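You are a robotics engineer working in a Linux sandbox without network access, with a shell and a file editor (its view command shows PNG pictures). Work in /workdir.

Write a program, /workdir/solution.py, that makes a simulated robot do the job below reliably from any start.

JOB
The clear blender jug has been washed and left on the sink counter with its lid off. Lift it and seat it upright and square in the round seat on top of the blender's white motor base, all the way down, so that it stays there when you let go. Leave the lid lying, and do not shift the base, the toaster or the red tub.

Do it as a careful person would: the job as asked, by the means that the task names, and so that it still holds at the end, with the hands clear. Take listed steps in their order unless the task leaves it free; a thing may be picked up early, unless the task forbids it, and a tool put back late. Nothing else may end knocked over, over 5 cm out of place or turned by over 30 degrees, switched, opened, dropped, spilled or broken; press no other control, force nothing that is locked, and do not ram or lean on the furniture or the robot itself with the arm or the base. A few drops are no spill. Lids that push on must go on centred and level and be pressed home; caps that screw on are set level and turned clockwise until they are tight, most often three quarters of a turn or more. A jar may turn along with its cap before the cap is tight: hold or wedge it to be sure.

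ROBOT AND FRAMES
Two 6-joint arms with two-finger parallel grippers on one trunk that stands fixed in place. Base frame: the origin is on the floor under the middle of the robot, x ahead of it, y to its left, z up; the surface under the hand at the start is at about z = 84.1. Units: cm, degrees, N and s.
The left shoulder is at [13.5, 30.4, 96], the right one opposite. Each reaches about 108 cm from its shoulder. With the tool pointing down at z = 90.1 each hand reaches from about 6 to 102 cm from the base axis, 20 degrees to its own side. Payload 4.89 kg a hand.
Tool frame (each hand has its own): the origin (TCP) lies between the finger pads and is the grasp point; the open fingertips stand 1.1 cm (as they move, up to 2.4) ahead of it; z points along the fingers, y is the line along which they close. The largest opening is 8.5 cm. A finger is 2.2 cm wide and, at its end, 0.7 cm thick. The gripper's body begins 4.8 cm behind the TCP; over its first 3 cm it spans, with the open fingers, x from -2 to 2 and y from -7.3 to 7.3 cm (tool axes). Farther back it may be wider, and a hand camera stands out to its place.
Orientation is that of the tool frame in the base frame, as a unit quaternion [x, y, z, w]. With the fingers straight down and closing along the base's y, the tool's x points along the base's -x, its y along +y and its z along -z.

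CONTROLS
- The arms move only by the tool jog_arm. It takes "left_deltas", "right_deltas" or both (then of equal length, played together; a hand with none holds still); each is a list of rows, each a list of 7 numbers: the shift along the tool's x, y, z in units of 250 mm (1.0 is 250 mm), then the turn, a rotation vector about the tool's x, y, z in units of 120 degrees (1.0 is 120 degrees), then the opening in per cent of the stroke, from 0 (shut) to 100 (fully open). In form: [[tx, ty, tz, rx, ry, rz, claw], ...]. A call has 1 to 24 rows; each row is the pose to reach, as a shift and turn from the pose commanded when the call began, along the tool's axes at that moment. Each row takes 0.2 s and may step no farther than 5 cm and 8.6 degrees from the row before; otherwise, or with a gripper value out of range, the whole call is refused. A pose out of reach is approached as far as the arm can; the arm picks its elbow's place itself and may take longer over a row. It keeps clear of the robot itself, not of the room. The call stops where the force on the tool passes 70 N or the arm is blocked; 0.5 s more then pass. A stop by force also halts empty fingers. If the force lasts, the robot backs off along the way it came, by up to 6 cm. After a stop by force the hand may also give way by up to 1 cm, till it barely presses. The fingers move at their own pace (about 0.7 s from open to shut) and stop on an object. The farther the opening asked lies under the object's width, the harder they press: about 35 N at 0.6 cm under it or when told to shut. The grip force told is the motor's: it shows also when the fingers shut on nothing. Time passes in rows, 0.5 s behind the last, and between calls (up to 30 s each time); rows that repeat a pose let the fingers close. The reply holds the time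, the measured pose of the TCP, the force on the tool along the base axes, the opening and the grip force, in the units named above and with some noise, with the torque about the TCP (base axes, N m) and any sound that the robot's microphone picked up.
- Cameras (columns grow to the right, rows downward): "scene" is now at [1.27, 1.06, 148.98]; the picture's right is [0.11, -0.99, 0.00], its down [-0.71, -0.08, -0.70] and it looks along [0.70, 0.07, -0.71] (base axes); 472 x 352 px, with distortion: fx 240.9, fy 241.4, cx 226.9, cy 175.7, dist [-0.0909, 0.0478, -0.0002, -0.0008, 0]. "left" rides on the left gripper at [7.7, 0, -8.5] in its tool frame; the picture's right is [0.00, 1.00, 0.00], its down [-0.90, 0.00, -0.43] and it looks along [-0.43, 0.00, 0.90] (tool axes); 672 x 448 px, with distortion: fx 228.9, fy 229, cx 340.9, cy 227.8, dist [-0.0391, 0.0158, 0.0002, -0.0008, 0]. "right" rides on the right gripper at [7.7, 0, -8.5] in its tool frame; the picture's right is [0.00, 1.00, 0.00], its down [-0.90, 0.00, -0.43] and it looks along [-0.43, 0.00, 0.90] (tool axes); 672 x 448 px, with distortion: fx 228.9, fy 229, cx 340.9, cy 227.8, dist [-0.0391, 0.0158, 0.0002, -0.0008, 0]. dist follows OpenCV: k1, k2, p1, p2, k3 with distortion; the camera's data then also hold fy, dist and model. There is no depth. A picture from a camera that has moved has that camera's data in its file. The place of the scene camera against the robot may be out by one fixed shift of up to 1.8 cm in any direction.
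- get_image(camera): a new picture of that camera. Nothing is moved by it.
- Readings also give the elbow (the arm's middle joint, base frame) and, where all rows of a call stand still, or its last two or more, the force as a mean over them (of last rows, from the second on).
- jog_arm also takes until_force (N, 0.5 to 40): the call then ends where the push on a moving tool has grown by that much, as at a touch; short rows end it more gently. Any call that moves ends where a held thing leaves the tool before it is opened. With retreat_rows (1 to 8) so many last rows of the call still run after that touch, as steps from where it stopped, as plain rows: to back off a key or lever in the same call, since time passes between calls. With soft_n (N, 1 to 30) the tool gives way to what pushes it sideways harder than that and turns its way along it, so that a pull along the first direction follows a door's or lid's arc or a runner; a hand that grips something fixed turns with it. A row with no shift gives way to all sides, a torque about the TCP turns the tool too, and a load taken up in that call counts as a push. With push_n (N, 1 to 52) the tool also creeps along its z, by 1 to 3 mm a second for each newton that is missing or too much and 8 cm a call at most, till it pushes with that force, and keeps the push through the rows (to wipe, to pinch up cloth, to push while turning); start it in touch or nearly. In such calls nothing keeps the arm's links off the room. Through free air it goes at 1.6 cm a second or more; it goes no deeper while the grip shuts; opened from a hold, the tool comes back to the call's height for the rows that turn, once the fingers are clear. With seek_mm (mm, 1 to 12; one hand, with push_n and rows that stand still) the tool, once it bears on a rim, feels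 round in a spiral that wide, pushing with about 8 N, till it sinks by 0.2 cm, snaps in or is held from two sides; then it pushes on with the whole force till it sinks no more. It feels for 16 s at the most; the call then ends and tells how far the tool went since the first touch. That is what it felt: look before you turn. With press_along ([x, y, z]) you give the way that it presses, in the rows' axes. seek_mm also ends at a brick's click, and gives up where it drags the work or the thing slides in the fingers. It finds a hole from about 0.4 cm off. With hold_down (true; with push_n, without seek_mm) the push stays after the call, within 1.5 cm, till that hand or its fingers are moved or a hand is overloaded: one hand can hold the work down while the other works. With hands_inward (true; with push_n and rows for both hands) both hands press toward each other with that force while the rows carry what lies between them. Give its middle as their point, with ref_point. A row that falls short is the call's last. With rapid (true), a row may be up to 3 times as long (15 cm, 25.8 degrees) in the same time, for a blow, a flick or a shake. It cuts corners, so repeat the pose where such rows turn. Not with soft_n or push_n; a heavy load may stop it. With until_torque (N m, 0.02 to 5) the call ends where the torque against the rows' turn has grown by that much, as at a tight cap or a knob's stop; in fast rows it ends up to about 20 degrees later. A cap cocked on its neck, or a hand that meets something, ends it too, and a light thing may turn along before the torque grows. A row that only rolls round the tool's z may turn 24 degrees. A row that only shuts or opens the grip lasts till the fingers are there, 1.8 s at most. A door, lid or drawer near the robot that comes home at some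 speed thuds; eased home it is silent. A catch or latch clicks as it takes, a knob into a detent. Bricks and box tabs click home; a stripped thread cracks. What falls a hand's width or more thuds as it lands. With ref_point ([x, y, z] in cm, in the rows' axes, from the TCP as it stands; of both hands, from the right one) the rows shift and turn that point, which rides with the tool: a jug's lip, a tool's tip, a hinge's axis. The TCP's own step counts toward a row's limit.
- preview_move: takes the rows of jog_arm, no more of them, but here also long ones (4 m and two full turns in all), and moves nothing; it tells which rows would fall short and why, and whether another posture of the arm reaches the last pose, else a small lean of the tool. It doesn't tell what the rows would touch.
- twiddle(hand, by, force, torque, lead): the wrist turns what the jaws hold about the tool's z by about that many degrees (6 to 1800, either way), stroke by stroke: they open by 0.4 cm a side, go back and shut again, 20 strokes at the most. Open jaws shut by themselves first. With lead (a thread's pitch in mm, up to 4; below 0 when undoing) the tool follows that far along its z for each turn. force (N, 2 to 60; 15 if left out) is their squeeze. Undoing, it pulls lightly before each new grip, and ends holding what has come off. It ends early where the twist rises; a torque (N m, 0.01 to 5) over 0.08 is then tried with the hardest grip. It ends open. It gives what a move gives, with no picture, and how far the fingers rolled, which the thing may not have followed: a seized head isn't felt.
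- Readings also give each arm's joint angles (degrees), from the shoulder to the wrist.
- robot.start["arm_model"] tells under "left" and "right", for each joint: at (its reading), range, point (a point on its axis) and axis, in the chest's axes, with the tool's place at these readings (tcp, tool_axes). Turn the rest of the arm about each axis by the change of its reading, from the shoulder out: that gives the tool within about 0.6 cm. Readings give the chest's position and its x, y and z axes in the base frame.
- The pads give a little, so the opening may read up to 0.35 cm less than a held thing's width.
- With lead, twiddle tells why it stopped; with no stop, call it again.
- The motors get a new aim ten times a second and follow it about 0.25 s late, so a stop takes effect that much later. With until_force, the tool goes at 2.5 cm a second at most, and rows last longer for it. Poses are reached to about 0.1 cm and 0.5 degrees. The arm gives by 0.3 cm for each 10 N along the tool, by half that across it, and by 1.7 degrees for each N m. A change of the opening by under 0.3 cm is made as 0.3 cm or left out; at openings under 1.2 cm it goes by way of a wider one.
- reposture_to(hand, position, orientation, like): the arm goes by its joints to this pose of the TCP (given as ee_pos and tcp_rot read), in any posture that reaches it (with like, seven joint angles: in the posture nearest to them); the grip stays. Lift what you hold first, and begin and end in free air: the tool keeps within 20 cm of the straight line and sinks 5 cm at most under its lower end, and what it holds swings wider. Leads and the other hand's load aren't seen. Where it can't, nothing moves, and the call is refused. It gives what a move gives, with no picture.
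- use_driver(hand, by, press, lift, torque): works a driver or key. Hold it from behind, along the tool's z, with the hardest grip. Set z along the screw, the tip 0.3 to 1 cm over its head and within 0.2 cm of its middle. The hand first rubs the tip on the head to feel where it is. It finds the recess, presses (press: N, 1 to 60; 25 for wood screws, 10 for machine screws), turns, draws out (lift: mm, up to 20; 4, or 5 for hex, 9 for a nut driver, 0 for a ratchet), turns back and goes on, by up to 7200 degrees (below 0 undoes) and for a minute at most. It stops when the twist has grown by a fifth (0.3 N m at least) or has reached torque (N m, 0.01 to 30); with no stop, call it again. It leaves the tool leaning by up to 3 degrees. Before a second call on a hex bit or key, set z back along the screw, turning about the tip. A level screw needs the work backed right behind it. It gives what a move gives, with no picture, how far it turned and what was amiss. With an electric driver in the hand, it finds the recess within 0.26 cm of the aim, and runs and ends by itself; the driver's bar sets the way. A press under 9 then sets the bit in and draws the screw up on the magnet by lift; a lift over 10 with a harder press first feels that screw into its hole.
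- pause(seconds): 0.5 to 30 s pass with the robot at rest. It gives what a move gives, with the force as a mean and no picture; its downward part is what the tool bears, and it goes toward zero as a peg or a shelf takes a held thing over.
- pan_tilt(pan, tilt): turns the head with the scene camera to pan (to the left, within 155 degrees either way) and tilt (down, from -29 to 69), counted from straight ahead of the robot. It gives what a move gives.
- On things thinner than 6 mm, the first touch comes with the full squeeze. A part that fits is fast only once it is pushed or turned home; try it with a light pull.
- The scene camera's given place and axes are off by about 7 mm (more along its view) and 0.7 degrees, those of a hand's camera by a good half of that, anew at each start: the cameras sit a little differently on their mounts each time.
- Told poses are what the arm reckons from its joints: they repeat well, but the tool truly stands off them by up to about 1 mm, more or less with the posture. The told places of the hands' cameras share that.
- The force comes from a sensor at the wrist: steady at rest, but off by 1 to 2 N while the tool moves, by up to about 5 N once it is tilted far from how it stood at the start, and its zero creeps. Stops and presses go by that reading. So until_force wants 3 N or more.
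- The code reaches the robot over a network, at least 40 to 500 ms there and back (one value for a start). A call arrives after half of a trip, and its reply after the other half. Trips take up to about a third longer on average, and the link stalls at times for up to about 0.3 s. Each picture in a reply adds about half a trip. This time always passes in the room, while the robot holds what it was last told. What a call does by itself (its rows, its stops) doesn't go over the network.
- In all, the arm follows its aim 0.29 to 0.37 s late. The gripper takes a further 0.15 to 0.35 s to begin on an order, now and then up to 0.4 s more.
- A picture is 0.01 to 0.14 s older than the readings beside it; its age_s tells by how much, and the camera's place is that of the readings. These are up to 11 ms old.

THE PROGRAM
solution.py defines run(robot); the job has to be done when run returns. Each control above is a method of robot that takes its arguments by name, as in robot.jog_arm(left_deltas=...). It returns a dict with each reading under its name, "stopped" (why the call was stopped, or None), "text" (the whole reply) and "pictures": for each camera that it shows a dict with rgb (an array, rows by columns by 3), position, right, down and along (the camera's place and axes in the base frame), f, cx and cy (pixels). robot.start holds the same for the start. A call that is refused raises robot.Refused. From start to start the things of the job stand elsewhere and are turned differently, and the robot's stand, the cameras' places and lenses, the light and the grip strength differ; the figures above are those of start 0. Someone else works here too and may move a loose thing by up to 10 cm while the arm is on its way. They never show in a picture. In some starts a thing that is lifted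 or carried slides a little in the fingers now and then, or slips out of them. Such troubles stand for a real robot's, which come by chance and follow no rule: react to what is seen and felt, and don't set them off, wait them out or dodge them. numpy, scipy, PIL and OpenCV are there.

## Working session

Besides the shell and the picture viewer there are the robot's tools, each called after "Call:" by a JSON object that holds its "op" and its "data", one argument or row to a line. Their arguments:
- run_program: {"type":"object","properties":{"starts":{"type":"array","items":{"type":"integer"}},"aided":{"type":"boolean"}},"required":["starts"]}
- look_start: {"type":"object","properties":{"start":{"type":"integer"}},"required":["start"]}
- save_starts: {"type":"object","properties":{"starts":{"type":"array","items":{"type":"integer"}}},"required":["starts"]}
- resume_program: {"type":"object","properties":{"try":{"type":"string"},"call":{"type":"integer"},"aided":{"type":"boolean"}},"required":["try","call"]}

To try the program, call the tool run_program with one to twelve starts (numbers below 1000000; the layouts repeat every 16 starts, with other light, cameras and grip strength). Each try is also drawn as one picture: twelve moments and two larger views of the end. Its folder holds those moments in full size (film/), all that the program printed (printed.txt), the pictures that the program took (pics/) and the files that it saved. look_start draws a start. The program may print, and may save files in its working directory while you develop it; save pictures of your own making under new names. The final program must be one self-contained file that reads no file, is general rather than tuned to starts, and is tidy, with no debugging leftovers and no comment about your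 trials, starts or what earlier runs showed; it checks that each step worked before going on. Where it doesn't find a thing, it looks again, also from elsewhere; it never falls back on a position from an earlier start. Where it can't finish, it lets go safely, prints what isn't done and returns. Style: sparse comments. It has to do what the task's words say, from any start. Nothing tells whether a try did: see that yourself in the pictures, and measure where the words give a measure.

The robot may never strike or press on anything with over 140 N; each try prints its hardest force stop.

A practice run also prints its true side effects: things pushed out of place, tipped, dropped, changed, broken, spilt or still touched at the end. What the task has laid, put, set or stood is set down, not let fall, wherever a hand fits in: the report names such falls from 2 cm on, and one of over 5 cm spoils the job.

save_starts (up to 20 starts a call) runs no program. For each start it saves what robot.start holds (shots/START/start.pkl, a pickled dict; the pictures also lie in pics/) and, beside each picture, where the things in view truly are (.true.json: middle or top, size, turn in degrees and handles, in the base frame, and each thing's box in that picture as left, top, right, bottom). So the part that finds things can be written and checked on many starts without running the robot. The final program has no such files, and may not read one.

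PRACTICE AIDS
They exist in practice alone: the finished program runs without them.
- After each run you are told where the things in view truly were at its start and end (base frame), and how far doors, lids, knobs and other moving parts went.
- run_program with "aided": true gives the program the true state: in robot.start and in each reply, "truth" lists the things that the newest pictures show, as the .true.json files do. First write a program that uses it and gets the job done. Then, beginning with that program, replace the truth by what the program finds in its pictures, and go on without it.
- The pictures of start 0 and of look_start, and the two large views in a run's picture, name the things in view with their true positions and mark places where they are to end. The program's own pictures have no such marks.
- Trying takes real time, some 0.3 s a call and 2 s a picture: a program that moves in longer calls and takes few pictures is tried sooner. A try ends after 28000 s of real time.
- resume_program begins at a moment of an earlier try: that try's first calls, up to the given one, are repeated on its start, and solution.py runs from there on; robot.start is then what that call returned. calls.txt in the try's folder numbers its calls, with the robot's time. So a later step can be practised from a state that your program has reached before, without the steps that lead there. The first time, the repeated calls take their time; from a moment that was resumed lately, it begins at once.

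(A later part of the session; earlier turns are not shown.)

View /workdir/dev/m_left.png

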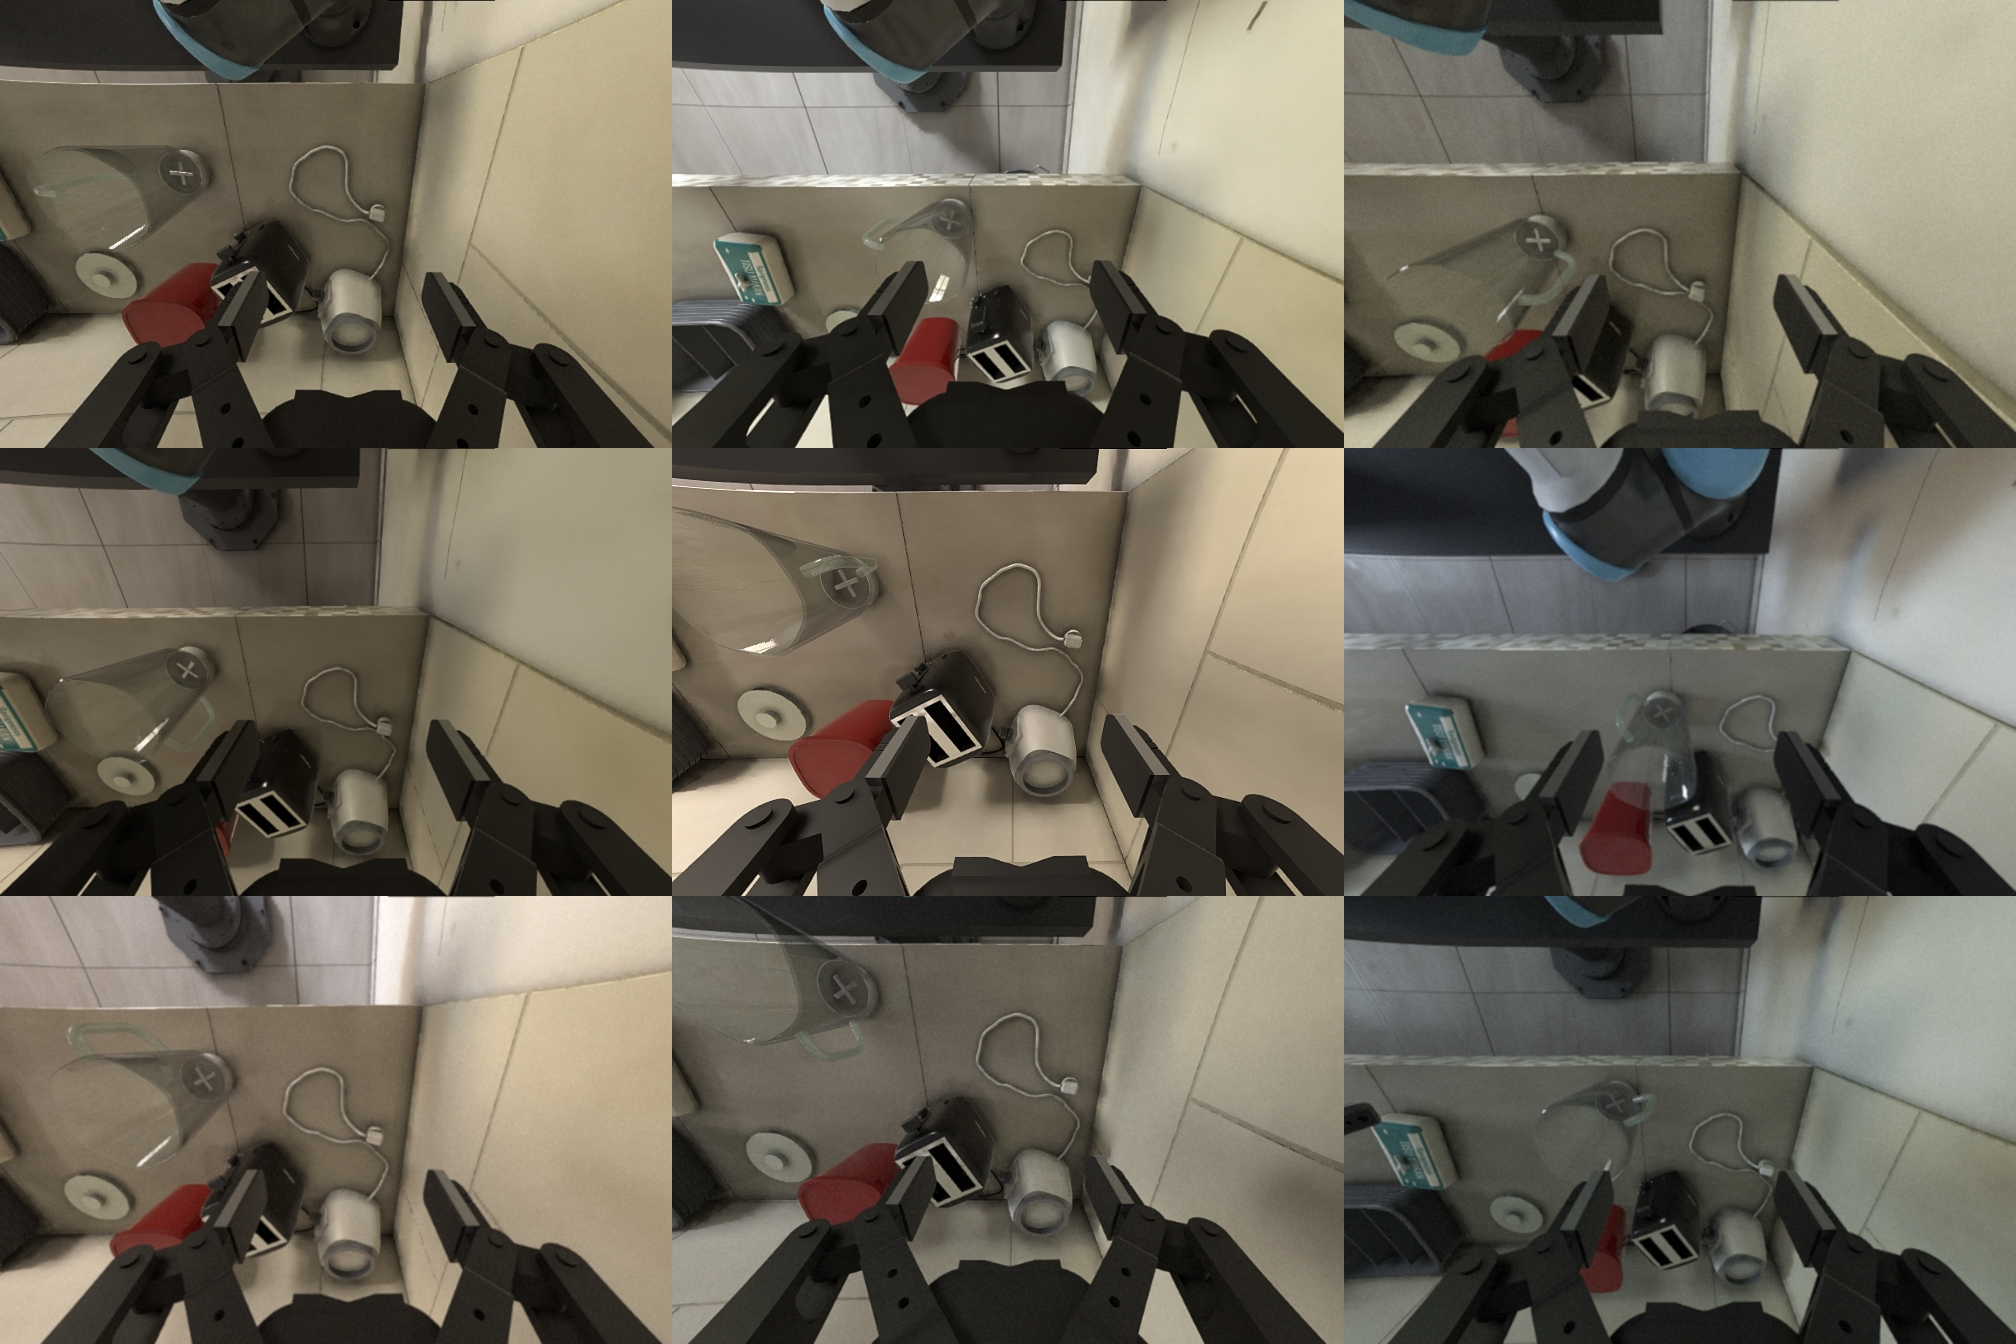

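View /workdir/dev/m_right.png

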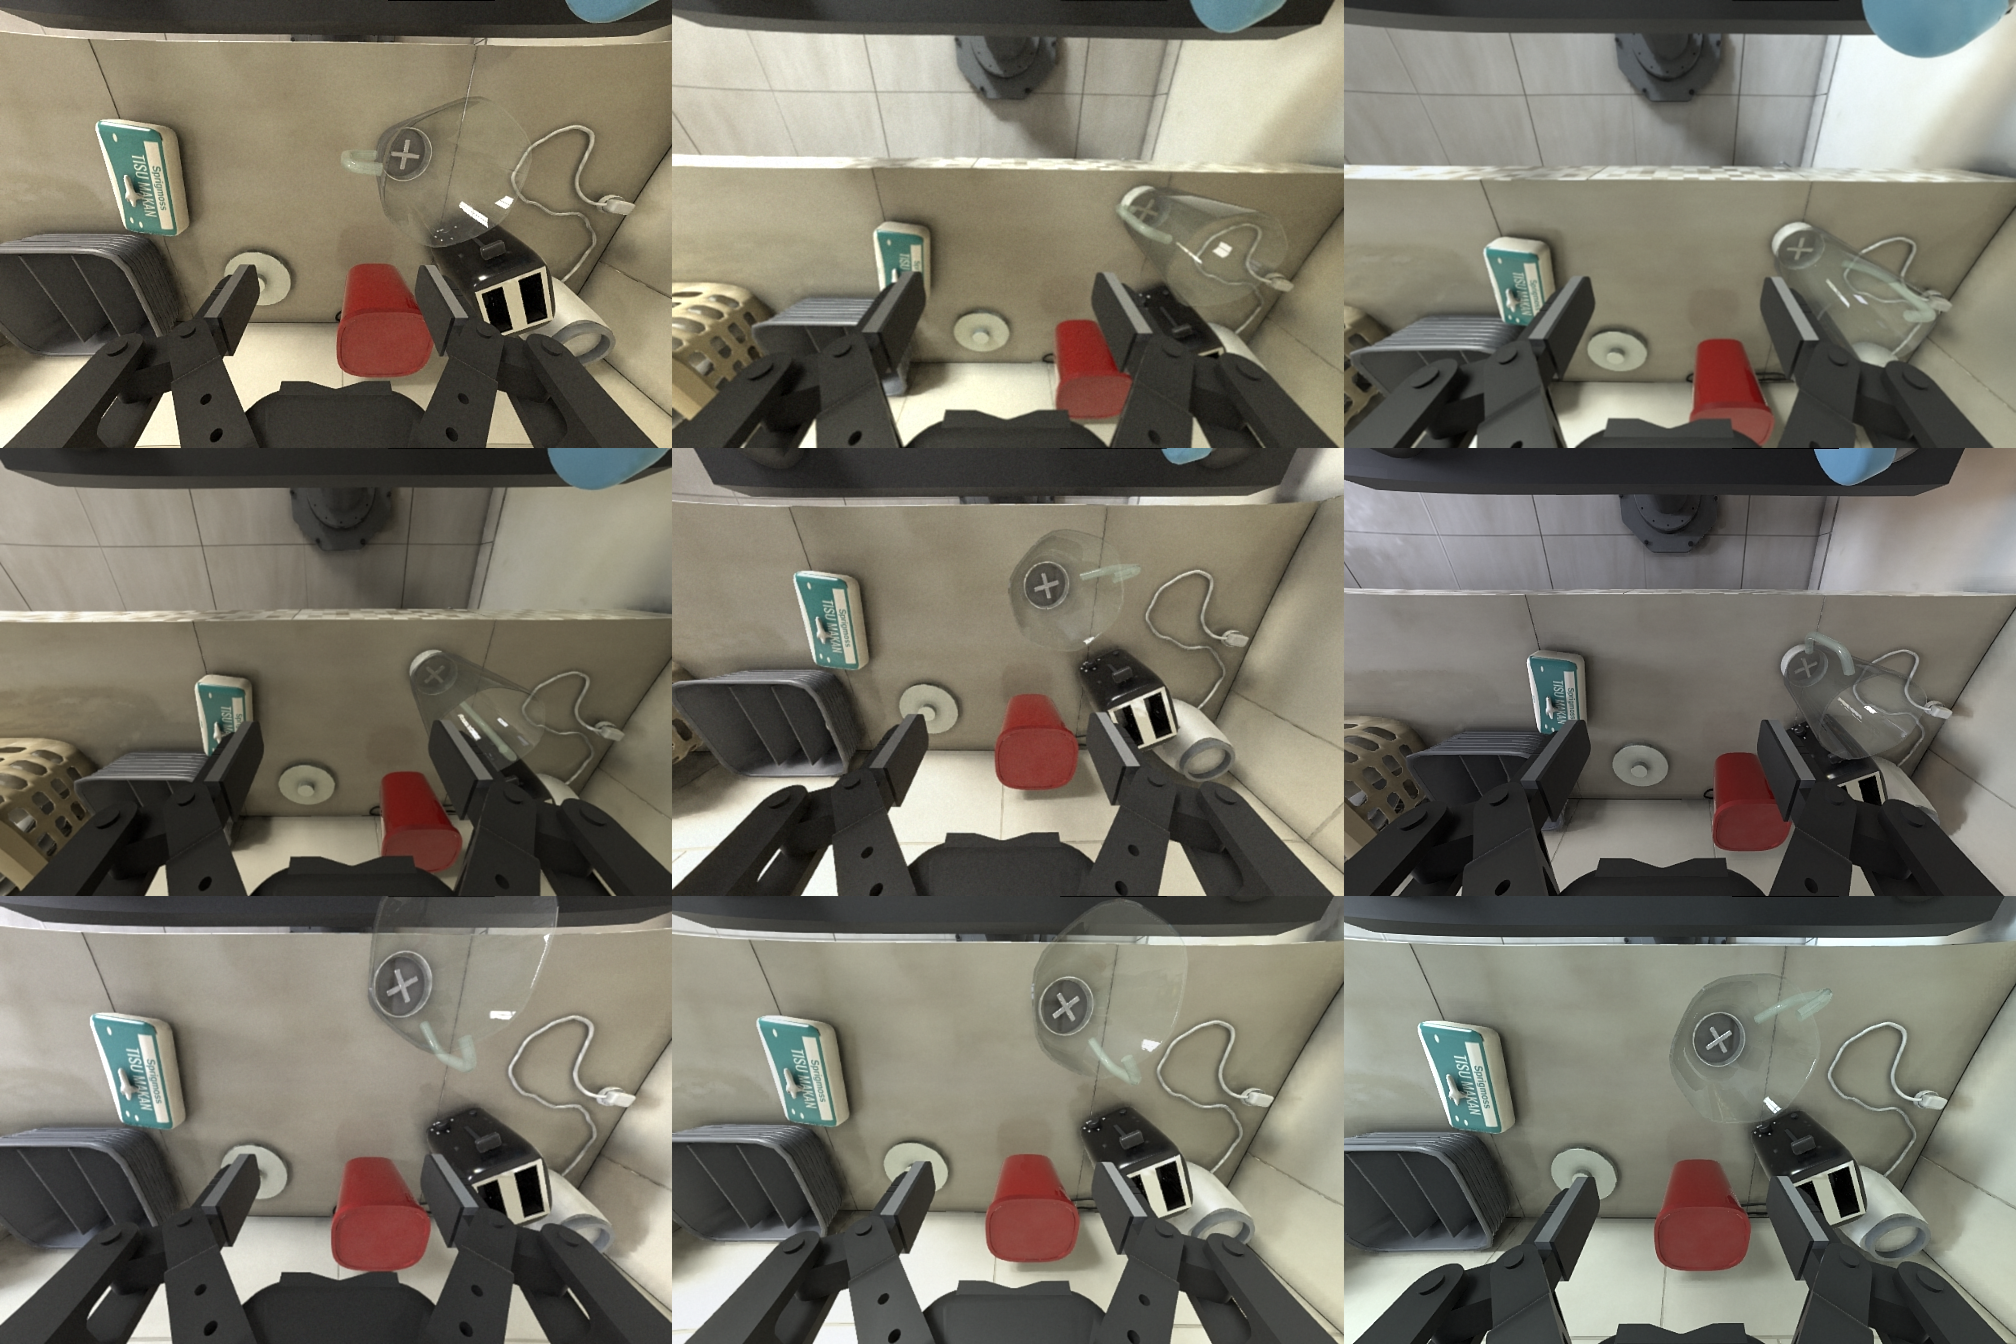

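```bash
cd /workdir; cat > dev/lib0.py <<'E'
import numpy as np, pickle
from scipy.spatial.transform import Rotation as Rot

class Arm:
    def __init__(s, robot, side):
        s.r=robot; s.side=side; s.take(robot.start); s.sync(); s.claw=100
    def take(s, o):
        s.o=o; s.p=np.array(o[s.side+'_ee_pos'],float); s.R=Rot.from_quat(o[s.side+'_tcp_rot']).as_matrix()
    def sync(s):
        s.cp=s.p.copy(); s.cR=s.R.copy()
    def go(s,p,R=None,claw=None,step=4.0,turn=7.0,hold=0,**kw):
        p=np.array(p,float); R=s.cR if R is None else R
        if claw is not None: s.claw=claw
        while True:
            d=s.cR.T@(p-s.cp); w=Rot.from_matrix(s.cR.T@R).as_rotvec()
            n=max(1,int(np.ceil(max(np.linalg.norm(d)/step,np.degrees(np.linalg.norm(w))/turn))))
            m=min(n,24-hold)
            rows=[[*(d*k/n/25),*(np.degrees(w)*k/n/120),s.claw] for k in range(1,m+1)]
            if m==n: rows+= [rows[-1]]*hold
            o=s.r.jog_arm(**{s.side+'_deltas':[[float(v) for v in r] for r in rows]},**kw)
            s.take(o)
            if o['stopped']:
                print('STOP',o['stopped']); s.sync(); return o
            s.cp=s.cp+s.cR@d*m/n; s.cR=s.cR@Rot.from_rotvec(w*m/n).as_matrix()
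            if m==n: return o
def tool(zdir,ydir):
    z=np.array(zdir,float); z/=np.linalg.norm(z); y=np.array(ydir,float); y-=z*(y@z); y/=np.linalg.norm(y)
    return np.column_stack([np.cross(y,z),y,z])
def truth(o):
    return {t['name']:t for t in o['truth']} if isinstance(o['truth'],list) else {t['name']:t for t in o['truth']['things']}
E
cat dev/lib0.py > solution.py; cat >> solution.py <<'E'
def run(robot):
    print(robot.start.keys()); print(robot.start['truth'])
    T=truth(robot.start)
    j=T['blender jug']; yaw=np.radians(j['yaw']); seat=np.array(T['blender seat']['top'])
    c=np.array(j['centre']); 
    L=Arm(robot,'left'); R=Arm(robot,'right')
    shots=[]
    def snap(cam):
        o=robot.get_image(camera=cam); shots.append((cam,o['pictures'][cam],truth(o))); return o
    o=R.go([35,-25,122]); print(o['text']); print(o.keys(), o['pictures'].keys())
    D=tool([0,0,-1],[0,1,0])
    o=L.go([c[0]+2,c[1]+10,122],D); print(o['text'])
    o=snap('left'); print(o['text'],o.keys())
    L.go([c[0]+3,c[1],114],D); snap('left')
    L.go([c[0]-3,c[1]+5,112],D); snap('left')
    L.go([c[0]-3,c[1]+5,122],D)
    F=tool([0.43,0,-0.9],[0,1,0])
    L.go([seat[0]-20,seat[1]-10,118],F); snap('left')
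    L.go([seat[0]-10,seat[1]-4,112],F); snap('left')
    o=L.go([seat[0]-5,seat[1]-3,105],F); snap('left'); print(o['text'])
    F2=tool([0.8,0.1,-0.6],[0,1,0])
    L.go([seat[0]-12,seat[1]-3,106],F2); snap('left')
    S=tool([0.3,0.8,-0.5],[-1,0,0])
    R.go([c[0]-6,c[1]-24,104],tool([0.1,0.7,-0.7],[0,1,0])); snap('right')
    snap('scene')
    pickle.dump(shots,open('shots.pkl','wb'))
E
```

```text
(no output)
```

Call:
{"op": "run_program", "data": {
  "starts": [0],
  "aided": true
}}

```text
start 0: the program ran to its end; ended at 19 s after 19 calls; force stops 0; side effects: none; picture: runs/002_start0/film.png
truly, at the start (base frame, cm): blender jug middle [36.4, 8.2, 94.9], turned -95.0 degrees; blender seat top [70.9, 46.5, 97.6], turned -25.0 degrees; red tub lid middle [67.4, 7.0, 100.8], turned 0.0 degrees; toaster lever middle [55.0, 25.7, 96.0], slid to -0.0 (shut 0.0, open 6.8); toaster browning dial middle [51.0, 20.2, 87.5], turned to 100.0 degrees (shut 0.0, open 250.0); blender plug middle [45.4, 52.3, 86.7], turned -9.0 degrees; red tub middle [67.4, 7.0, 92.4], turned 0.0 degrees; blender cord middle [45.0, 44.7, 84.7]; toaster cancel button middle [48.5, 25.6, 87.5], slid to -0.0 (shut 0.0, open 0.2); toaster middle [57.6, 27.1, 92.6], turned -62.0 degrees
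truly, at the end (base frame, cm): blender jug middle [28.1, 3.3, 94.9], turned -94.0 degrees; blender dial middle [67.1, 38.4, 89.6], turned to 0.0 degrees (shut 0.0, open 120.0); blender middle [70.9, 46.4, 91.6], turned -25.0 degrees; toaster lever middle [55.0, 25.7, 96.0], slid to -0.0 (shut 0.0, open 6.8); toaster middle [57.6, 27.1, 92.6], turned -62.0 degrees; blender plug middle [45.4, 52.3, 86.7], turned -9.0 degrees; blender cord middle [45.0, 44.7, 84.7]; toaster plug middle [73.6, 29.5, 86.7], turned 3.0 degrees; toaster cancel button middle [48.5, 25.6, 87.5], slid to -0.0 (shut 0.0, open 0.2); tissue pack middle [41.5, -36.0, 87.9], turned -8.0 degrees; toaster browning dial middle [51.0, 20.2, 87.5], turned to 100.0 degrees (shut 0.0, open 250.0); toaster cord middle [75.9, 18.2, 84.6]; red tub lid middle [67.4, 7.0, 100.8], turned 0.0 degrees; blender jug lid middle [65.0, -20.0, 85.6], turned 0.0 degrees; red tub middle [67.4, 7.0, 92.4], turned 0.0 degrees
truly, parts that move: toaster lever slides from 0 (shut) to 68 (open) mm: -0 at the start, -0 to -0 on the way, -0 at the end; toaster browning dial turns from 0 (shut) to 250 (open) degrees: 100 at the start, 100 to 100 on the way, 100 at the end; toaster cancel button slides from 0 (shut) to 2 (open) mm: -0 at the start, -0 to -0 on the way, -0 at the end; blender dial turns from 0 (shut) to 120 (open) degrees: 0 at the start, 0 to 0 on the way, 0 at the end
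01]
right_force: [-0.4, 0.2, 0.0]
right_torque: [-0.04, -0.06, 0.01]
right_grip_width: 8.52
right_gripper_force: 0.0
right_joint angles: [6.9, -23.4, 0.0, 96.9, 73.6, 89.9, 6.8]
right_elbow: [-10.8, -43.29, 135.0]
right joints allow a turn about the tool's z of: [160.0, -180.0]
chest position: [0.0, -0.01, 95.98]
chest axes: [[1.0, -0.0001, 0.0], [0.0001, 1.0, 0.0], [0.0, 0.0, 1.0]]
head pan, tilt: [6.1, 45.4]
dict_keys(['stopped', 'text', 'time_s', 'left_ee_pos', 'left_tcp_rot', 'left_force', 'left_torque', 'left_grip_width', 'left_gripper_force', 'left_joint angles', 'left_elbow', 'right_ee_pos', 'right_tcp_rot', 'right_force', 'right_torque', 'right_grip_width', 'right_gripper_force', 'right_joint angles', 'right_elbow', "right joints allow a turn about the tool's z of", 'chest position', 'chest axes', 'head pan, tilt', 'truth', 'pictures']) dict_keys([])
time_s: 4.3
left_ee_pos: [38.37, 18.17, 121.95]
left_tcp_rot: [0.0, 1.0, 0.002, 0.0]
left_force: [0.0, -0.2, 0.2]
left_torque: [0.03, -0.03, 0.02]
left_grip_width: 8.52
left_gripper_force: 0.0
left_joint angles: [17.0, -13.9, 0.0, 90.7, 76.8, 90.2, 17.0]
left_elbow: [-3.99, 44.31, 137.31]
right_ee_pos: [34.95, -24.99, 122.0]
right_tcp_rot: [-0.001, 1.0, -0.001, 0.0]
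right_force: [0.0, 0.0, 0.3]
right_torque: [0.01, -0.01, 0.0]
right_grip_width: 8.52
right_gripper_force: 0.0
right_joint angles: [7.0, -23.2, 0.0, 96.7, 73.5, 90.1, 7.0]
right_elbow: [-10.69, -43.39, 135.09]
left joints allow a turn about the tool's z of: [190.0, -150.0]
chest position: [0.0, -0.01, 95.98]
chest axes: [[1.0, -0.0001, 0.0], [0.0001, 1.0, 0.0], [0.0, 0.0, 1.0]]
head pan, tilt: [6.1, 45.4]
taken dict_keys(['stopped', 'text', 'taken', 'truth', 'pictures'])
time_s: 14.7
left_ee_pos: [65.9, 43.52, 104.95]
left_tcp_rot: [0.001, 0.975, 0.001, 0.221]
left_force: [-0.3, -1.2, -0.9]
left_torque: [0.14, -0.16, 0.06]
left_grip_width: 8.52
left_gripper_force: 0.0
left_joint angles: [-17.4, 3.6, 0.0, 110.1, 138.1, 82.6, -16.0]
left_elbow: [8.7, 42.09, 138.4]
right_ee_pos: [34.95, -24.98, 122.0]
right_tcp_rot: [-0.001, 1.0, -0.001, 0.0]
right_force: [0.2, -0.7, 0.0]
right_torque: [0.12, 0.03, 0.02]
right_grip_width: 8.52
right_gripper_force: 0.1
right_joint angles: [7.0, -23.3, 0.0, 96.7, 73.5, 90.1, 7.0]
right_elbow: [-10.69, -43.4, 134.99]
left joints allow a turn about the tool's z of: [160.0, -190.0]
chest position: [0.01, -0.01, 95.98]
chest axes: [[1.0, -0.0001, 0.0], [0.0001, 1.0, 0.0], [0.0, 0.0, 1.0]]
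head pan, tilt: [6.1, 45.4]
```

```bash
cd /workdir; ls -R runs/002_start0; cat runs/002_start0/calls.txt | cut -c1-200; python3 - <<'E'
import pickle,cv2,numpy as np,glob
f=glob.glob('runs/002_start0/**/shots.pkl',recursive=True)[0]
S=pickle.load(open(f,'rb'))
ims=[]
for cam,p,T in S:
    print(cam,p['position'],T.get('blender jug',{}).get('centre'),T.get('blender'))
    im=np.zeros((448,672,3),np.uint8); r=p['rgb']; im[:r.shape[0],:r.shape[1]]=r[...,::-1]; ims.append(im)
cv2.imwrite('dev/m.png',np.vstack([np.hstack(ims[i*3:i*3+3]) for i in range(3)]))
E
```

```text
runs/002_start0:
calls.txt
film
film.png
pics
printed.txt
shots.pkl
solution.py

runs/002_start0/film:
00_0s.png
01_0s.png
02_6s.png
03_6s.png
04_11s.png
05_11s.png
06_17s.png
07_17s.png
08_19s.png
09_19s.png
10_19s.png
11_19s.png

runs/002_start0/pics:
000_left.json
000_left.png
000_right.json
000_right.png
000_scene.json
000_scene.png
003_left.json
003_left.png
006_left.json
006_left.png
008_left.json
008_left.png
012_left.json
012_left.png
014_left.json
014_left.png
016_left.json
016_left.png
019_left.json
019_left.png
021_right.json
021_right.png
022_scene.json
022_scene.png
1 2.1 s jog_arm
2 4.3 s jog_arm
3 4.4 s get_image
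4 6.0 s jog_arm
5 6.1 s get_image
6 7.5 s jog_arm
7 7.7 s get_image
8 9.1 s jog_arm
9 11.4 s jog_arm
10 11.5 s get_image
11 13.2 s jog_arm
12 13.3 s get_image
13 14.7 s jog_arm
14 14.8 s get_image
15 16.6 s jog_arm
16 16.7 s get_image
17 19.0 s jog_arm
18 19.1 s get_image
19 19.2 s get_image
left [ 30.7   18.07 130.34] [36.4, 8.2, 94.9] None
left [ 31.67   8.08 122.34] [36.4, 8.2, 94.9] None
left [ 25.72  13.19 120.43] [28.1, 3.3, 94.9] None
left [ 40.3   36.46 122.29] [28.1, 3.3, 94.9] {'name': 'blender', 'centre': [70.9, 46.4, 91.6], 'size': [15.2, 15.4, 15.0], 'yaw': -25.0, 'tilt': 0, 'foot_top_z': [84.1, 99.1]}
left [ 50.37  42.49 116.23] [28.1, 3.3, 94.9] {'name': 'blender', 'centre': [70.9, 46.4, 91.6], 'size': [15.2, 15.4, 15.0], 'yaw': -25.0, 'tilt': 0, 'foot_top_z': [84.1, 99.1]}
left [ 55.31  43.46 109.21] [28.1, 3.3, 94.9] {'name': 'blender', 'centre': [70.9, 46.4, 91.6], 'size': [15.2, 15.4, 15.0], 'yaw': -25.0, 'tilt': 0, 'foot_top_z': [84.1, 99.1]}
left [ 47.52  42.61 104.88] [28.1, 3.3, 94.9] {'name': 'blender', 'centre': [70.9, 46.4, 91.6], 'size': [15.2, 15.4, 15.0], 'yaw': -25.0, 'tilt': 0, 'foot_top_z': [84.1, 99.1]}
right [ 22.01 -21.73 108.97] [28.1, 3.3, 94.9] {'name': 'blender', 'centre': [70.9, 46.4, 91.6], 'size': [15.2, 15.4, 15.0], 'yaw': -25.0, 'tilt': 0, 'foot_top_z': [84.1, 99.1]}
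scene [  1.27   1.06 148.98] [28.1, 3.3, 94.9] {'name': 'blender', 'centre': [70.9, 46.4, 91.6], 'size': [15.2, 15.4, 15.0], 'yaw': -25.0, 'tilt': 0, 'foot_top_z': [84.1, 99.1]}
```

View /workdir/dev/m.png

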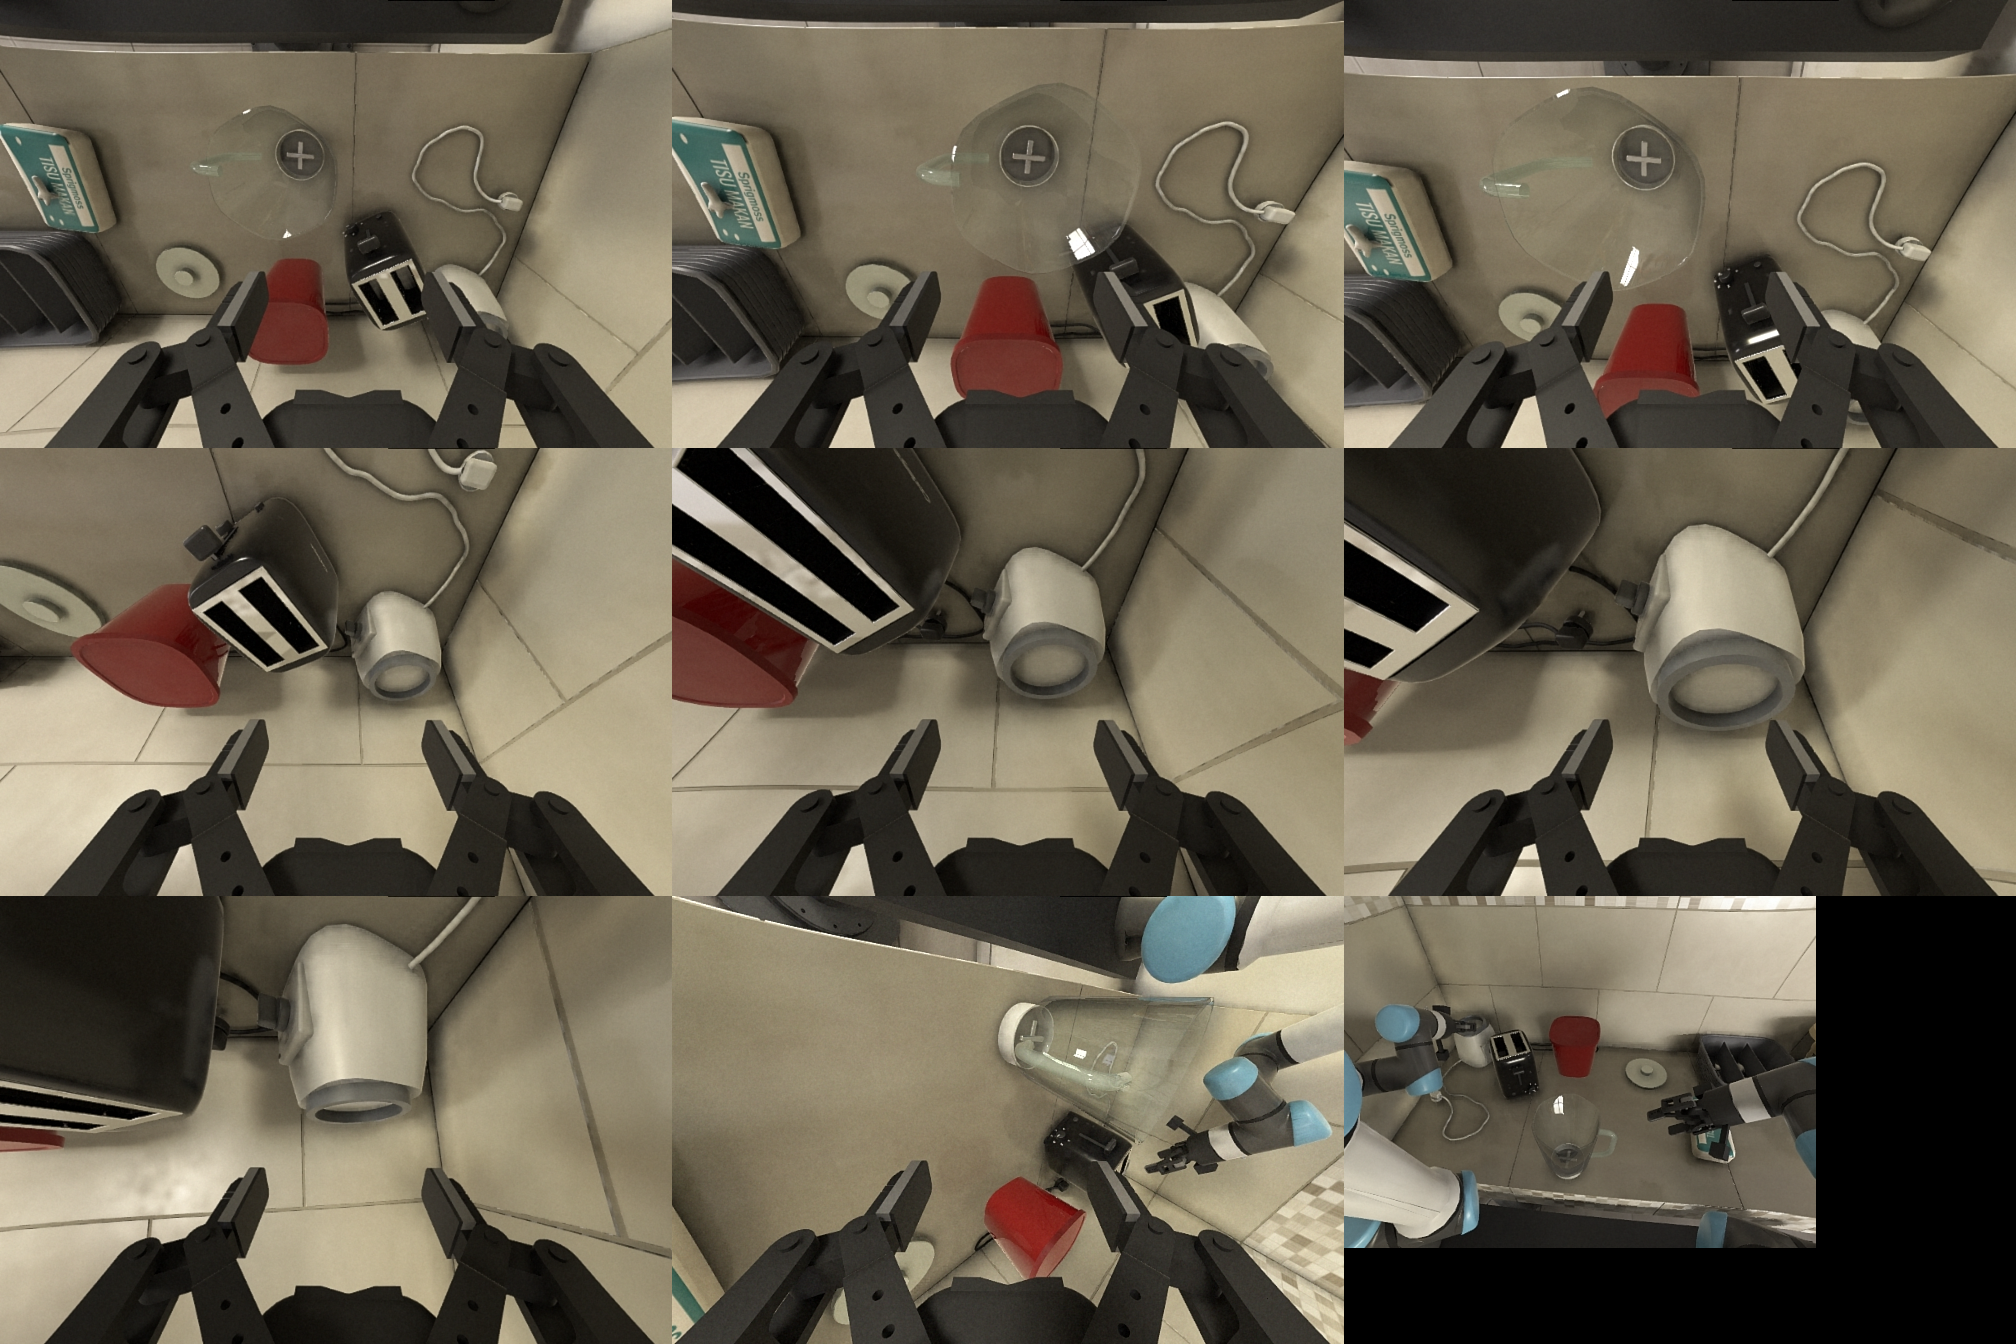

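```bash
cd /workdir; cat > dev/geo.py <<'E'
import numpy as np, cv2, pickle
def project(p,P):
    P=np.asarray(P,float)-p['position']
    z=P@p['along']; x=P@p['right']/z; y=P@p['down']/z
    k1,k2,p1,p2,k3=p['dist']; r=x*x+y*y; g=1+r*(k1+r*(k2+r*k3))
    u=x*g+2*p1*x*y+p2*(r+2*x*x); v=y*g+p1*(r+2*y*y)+2*p2*x*y
    return np.stack([p['f']*u+p['cx'],p['fy']*v+p['cy']],-1)
def ray(p,uv):
    K=np.array([[p['f'],0,p['cx']],[0,p['fy'],p['cy']],[0,0,1]])
    n=cv2.undistortPointsIter(np.array(uv,float).reshape(-1,1,2),K,np.array(p['dist']),None,None,(3,50,1e-9)).reshape(-1,2)
    d=n[:,:1]*p['right']+n[:,1:]*p['down']+p['along']
    return d/np.linalg.norm(d,axis=1,keepdims=True)
def onz(p,uv,z):
    d=ray(p,uv); return p['position']+d*((z-p['position'][2])/d[:,2:])
def ortho(p,c,z,half,res,yaw=0,grid=True):
    n=int(2*half*res); a=(np.arange(n)-(n-1)/2)/res
    X,Y=np.meshgrid(a,-a); ca,sa=np.cos(yaw),np.sin(yaw)
    P=np.stack([c[0]+X*ca-Y*sa,c[1]+X*sa+Y*ca,np.full_like(X,z)],-1)
    uv=project(p,P).astype(np.float32)
    im=cv2.remap(p['rgb'],uv[...,0],uv[...,1],cv2.INTER_CUBIC)[...,::-1].copy()
    if grid:
        for i in range(-int(half),int(half)+1):
            for j in range(-int(half),int(half)+1):
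                cv2.circle(im,(int(round((n-1)/2+i*res)),int(round((n-1)/2-j*res))),2 if (i%5==0 and j%5==0) else 0,(0,0,255),-1)
    return im
E
python3 - <<'E'
import sys; sys.path.insert(0,'dev')
from geo import *
S=pickle.load(open('runs/002_start0/shots.pkl','rb'))
ims=[]
for i in [0,1,2]:
    _,p,T=S[i]; j=T['blender jug']
    im=ortho(p,j['centre'],105.6,11,30,np.radians(j['yaw']))
    ims.append(np.clip((im.astype(float)-60)*2.2,0,255).astype(np.uint8))
for i in [3,4,5]:
    _,p,T=S[i]
    ims.append(ortho(p,[70.9,46.5],99.1,11,30,0))
cv2.imwrite('dev/m.png',np.vstack([np.hstack(ims[:3]),np.hstack(ims[3:])]))
cv2.imwrite('dev/m2.png',cv2.resize(S[7][1]['rgb'][80:280,300:570,::-1],None,fx=4,fy=4,interpolation=cv2.INTER_CUBIC))
E
```

```text
(no output)
```

View /workdir/dev/m.png

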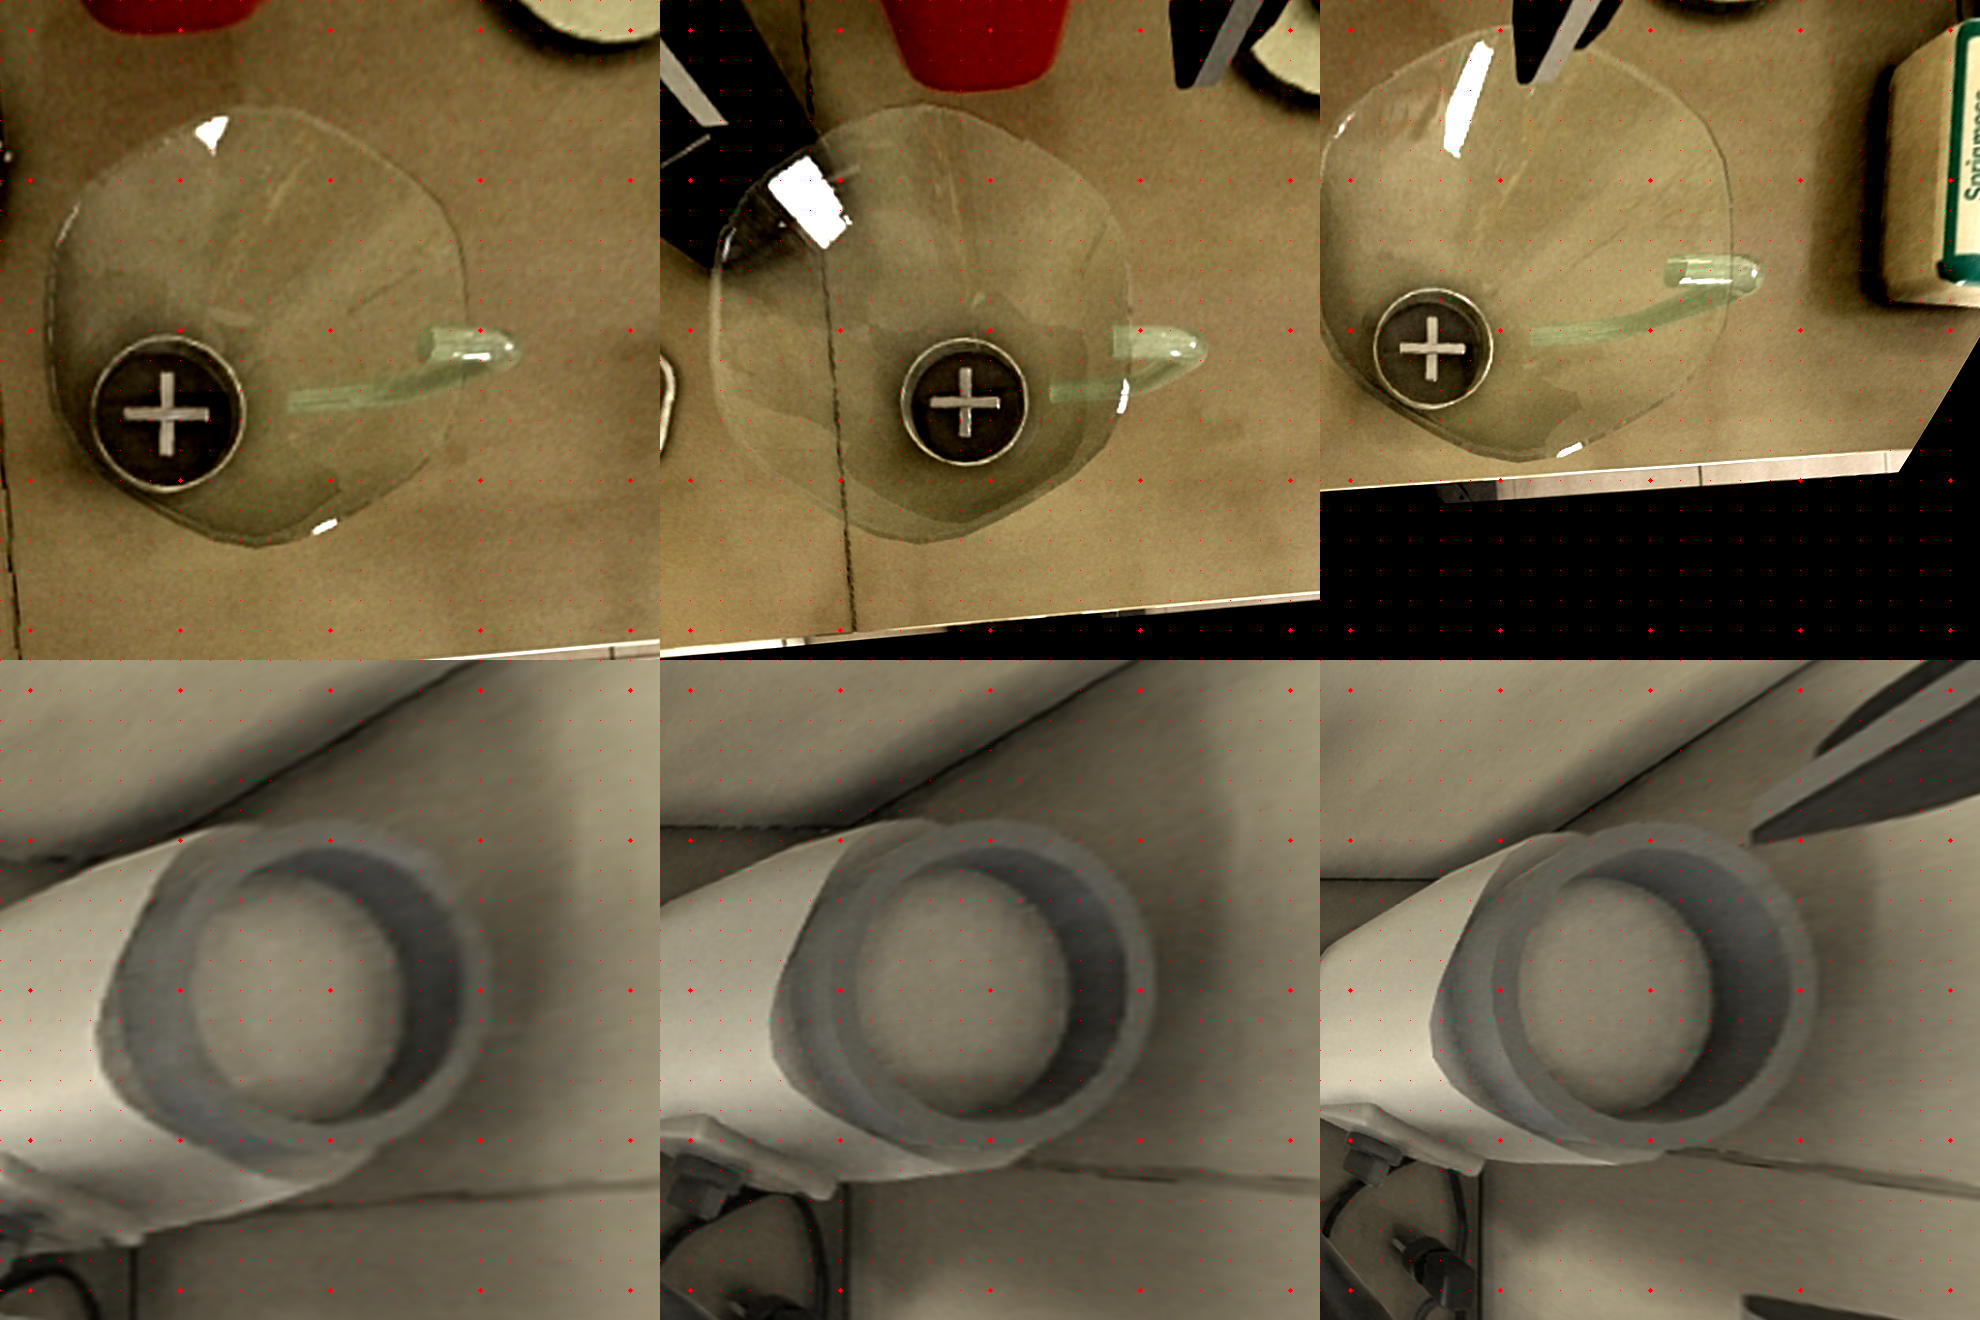

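View /workdir/dev/m2.png

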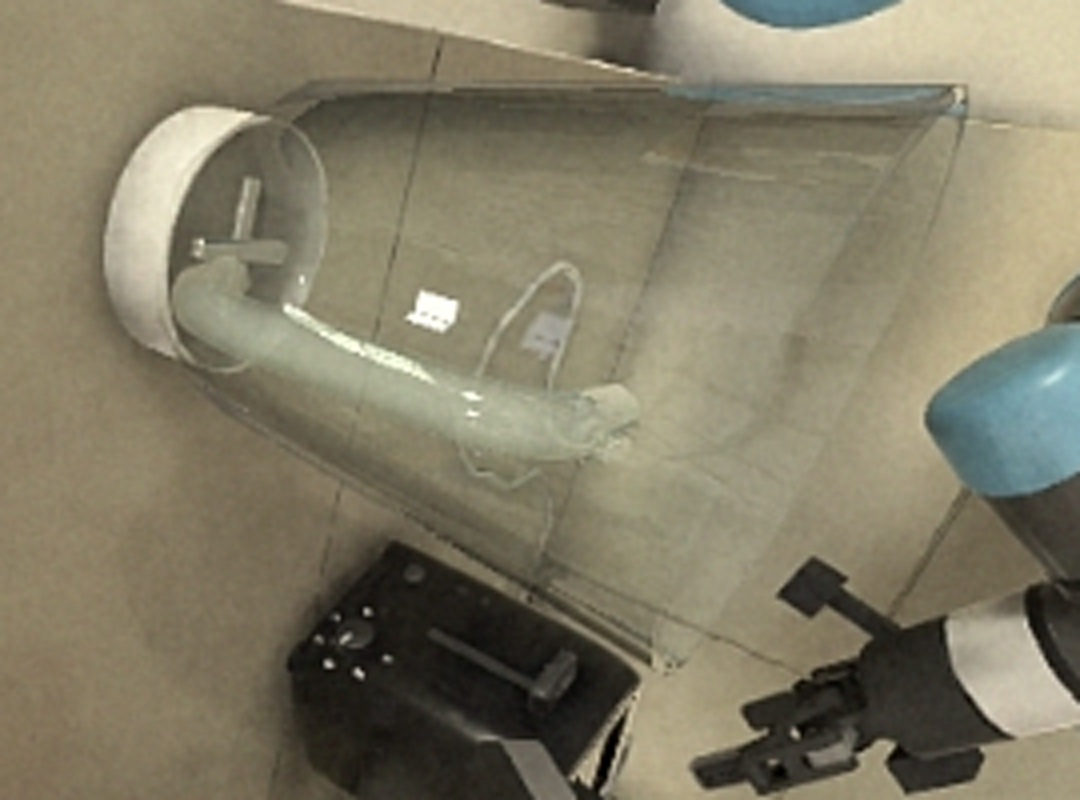

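```bash
cd /workdir; python3 - <<'E'
import sys; sys.path.insert(0,'dev')
from geo import *
S=pickle.load(open('runs/002_start0/shots.pkl','rb'))
ims=[]
for i in [0,1,2,7]:
    _,p,T=S[i]; j=T['blender jug']; y=np.radians(j['yaw']); c=np.array(j['centre'][:2])-2.45*np.array([np.cos(y),np.sin(y)])
    ims.append(ortho(p,c,87.1,7,35,y))
# side view in plane perpendicular to the view
_,p,T=S[7]; j=T['blender jug']; y=np.radians(j['yaw']); c=np.array(j['centre'][:2])-2.45*np.array([np.cos(y),np.sin(y)])
def side(p,c,dirv,res=35):
    a=np.arange(-14*res,14*res)/res; b=np.arange(26*res,-2*res,-1)/res
    A,B=np.meshgrid(a,b); P=np.stack([c[0]+A*dirv[0],c[1]+A*dirv[1],84.1+B],-1)
    uv=project(p,P).astype(np.float32); im=cv2.remap(p['rgb'],uv[...,0],uv[...,1],cv2.INTER_CUBIC)[...,::-1].copy()
    for i in range(-14,14):
        for k in range(-2,26):
            cv2.circle(im,((i+14)*res,(26-k)*res),3 if i%5==0 and k%5==0 else 1,(0,0,255),-1)
    return im
v=c-p['position'][:2]; v/=np.linalg.norm(v)
a=side(p,c,[v[1],-v[0]])
st=pickle.load(open('shots/9/start.pkl','rb')); p=st['pictures']['left']; y=np.radians(-157); c=np.array([50.8,27.3])-2.45*np.array([np.cos(y),np.sin(y)])
b=side(p,c,[np.cos(y),np.sin(y)])
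cv2.imwrite('dev/m.png',np.vstack([np.hstack(ims),np.hstack([a,b])]))
# walls
p=S[3][1]
print(onz(p,[[443,655-448],[500,540-448],[550,455-448],[340,656-448],[50,656-448]],84.1))
p=S[0][1]
print(onz(p,[[590,53],[540,200],[200,53],[130,314],[345,313]],84.1))
E
```

```text
[[ 79.60185031  60.97651779  84.1       ]
 [ 54.05568059  61.2342871   84.1       ]
 [ 44.6722987   62.13840149  84.1       ]
 [ 79.88357002  36.21158857  84.1       ]
 [ 79.38547454 -34.07389838  84.1       ]]
[[ 20.41504804  59.88735655  84.1       ]
 [ 46.07621128  61.399051    84.1       ]
 [ 20.4054236   -5.23075656  84.1       ]
 [ 79.17459138 -40.52813354  84.1       ]
 [ 78.47176054  19.3399482   84.1       ]]
```

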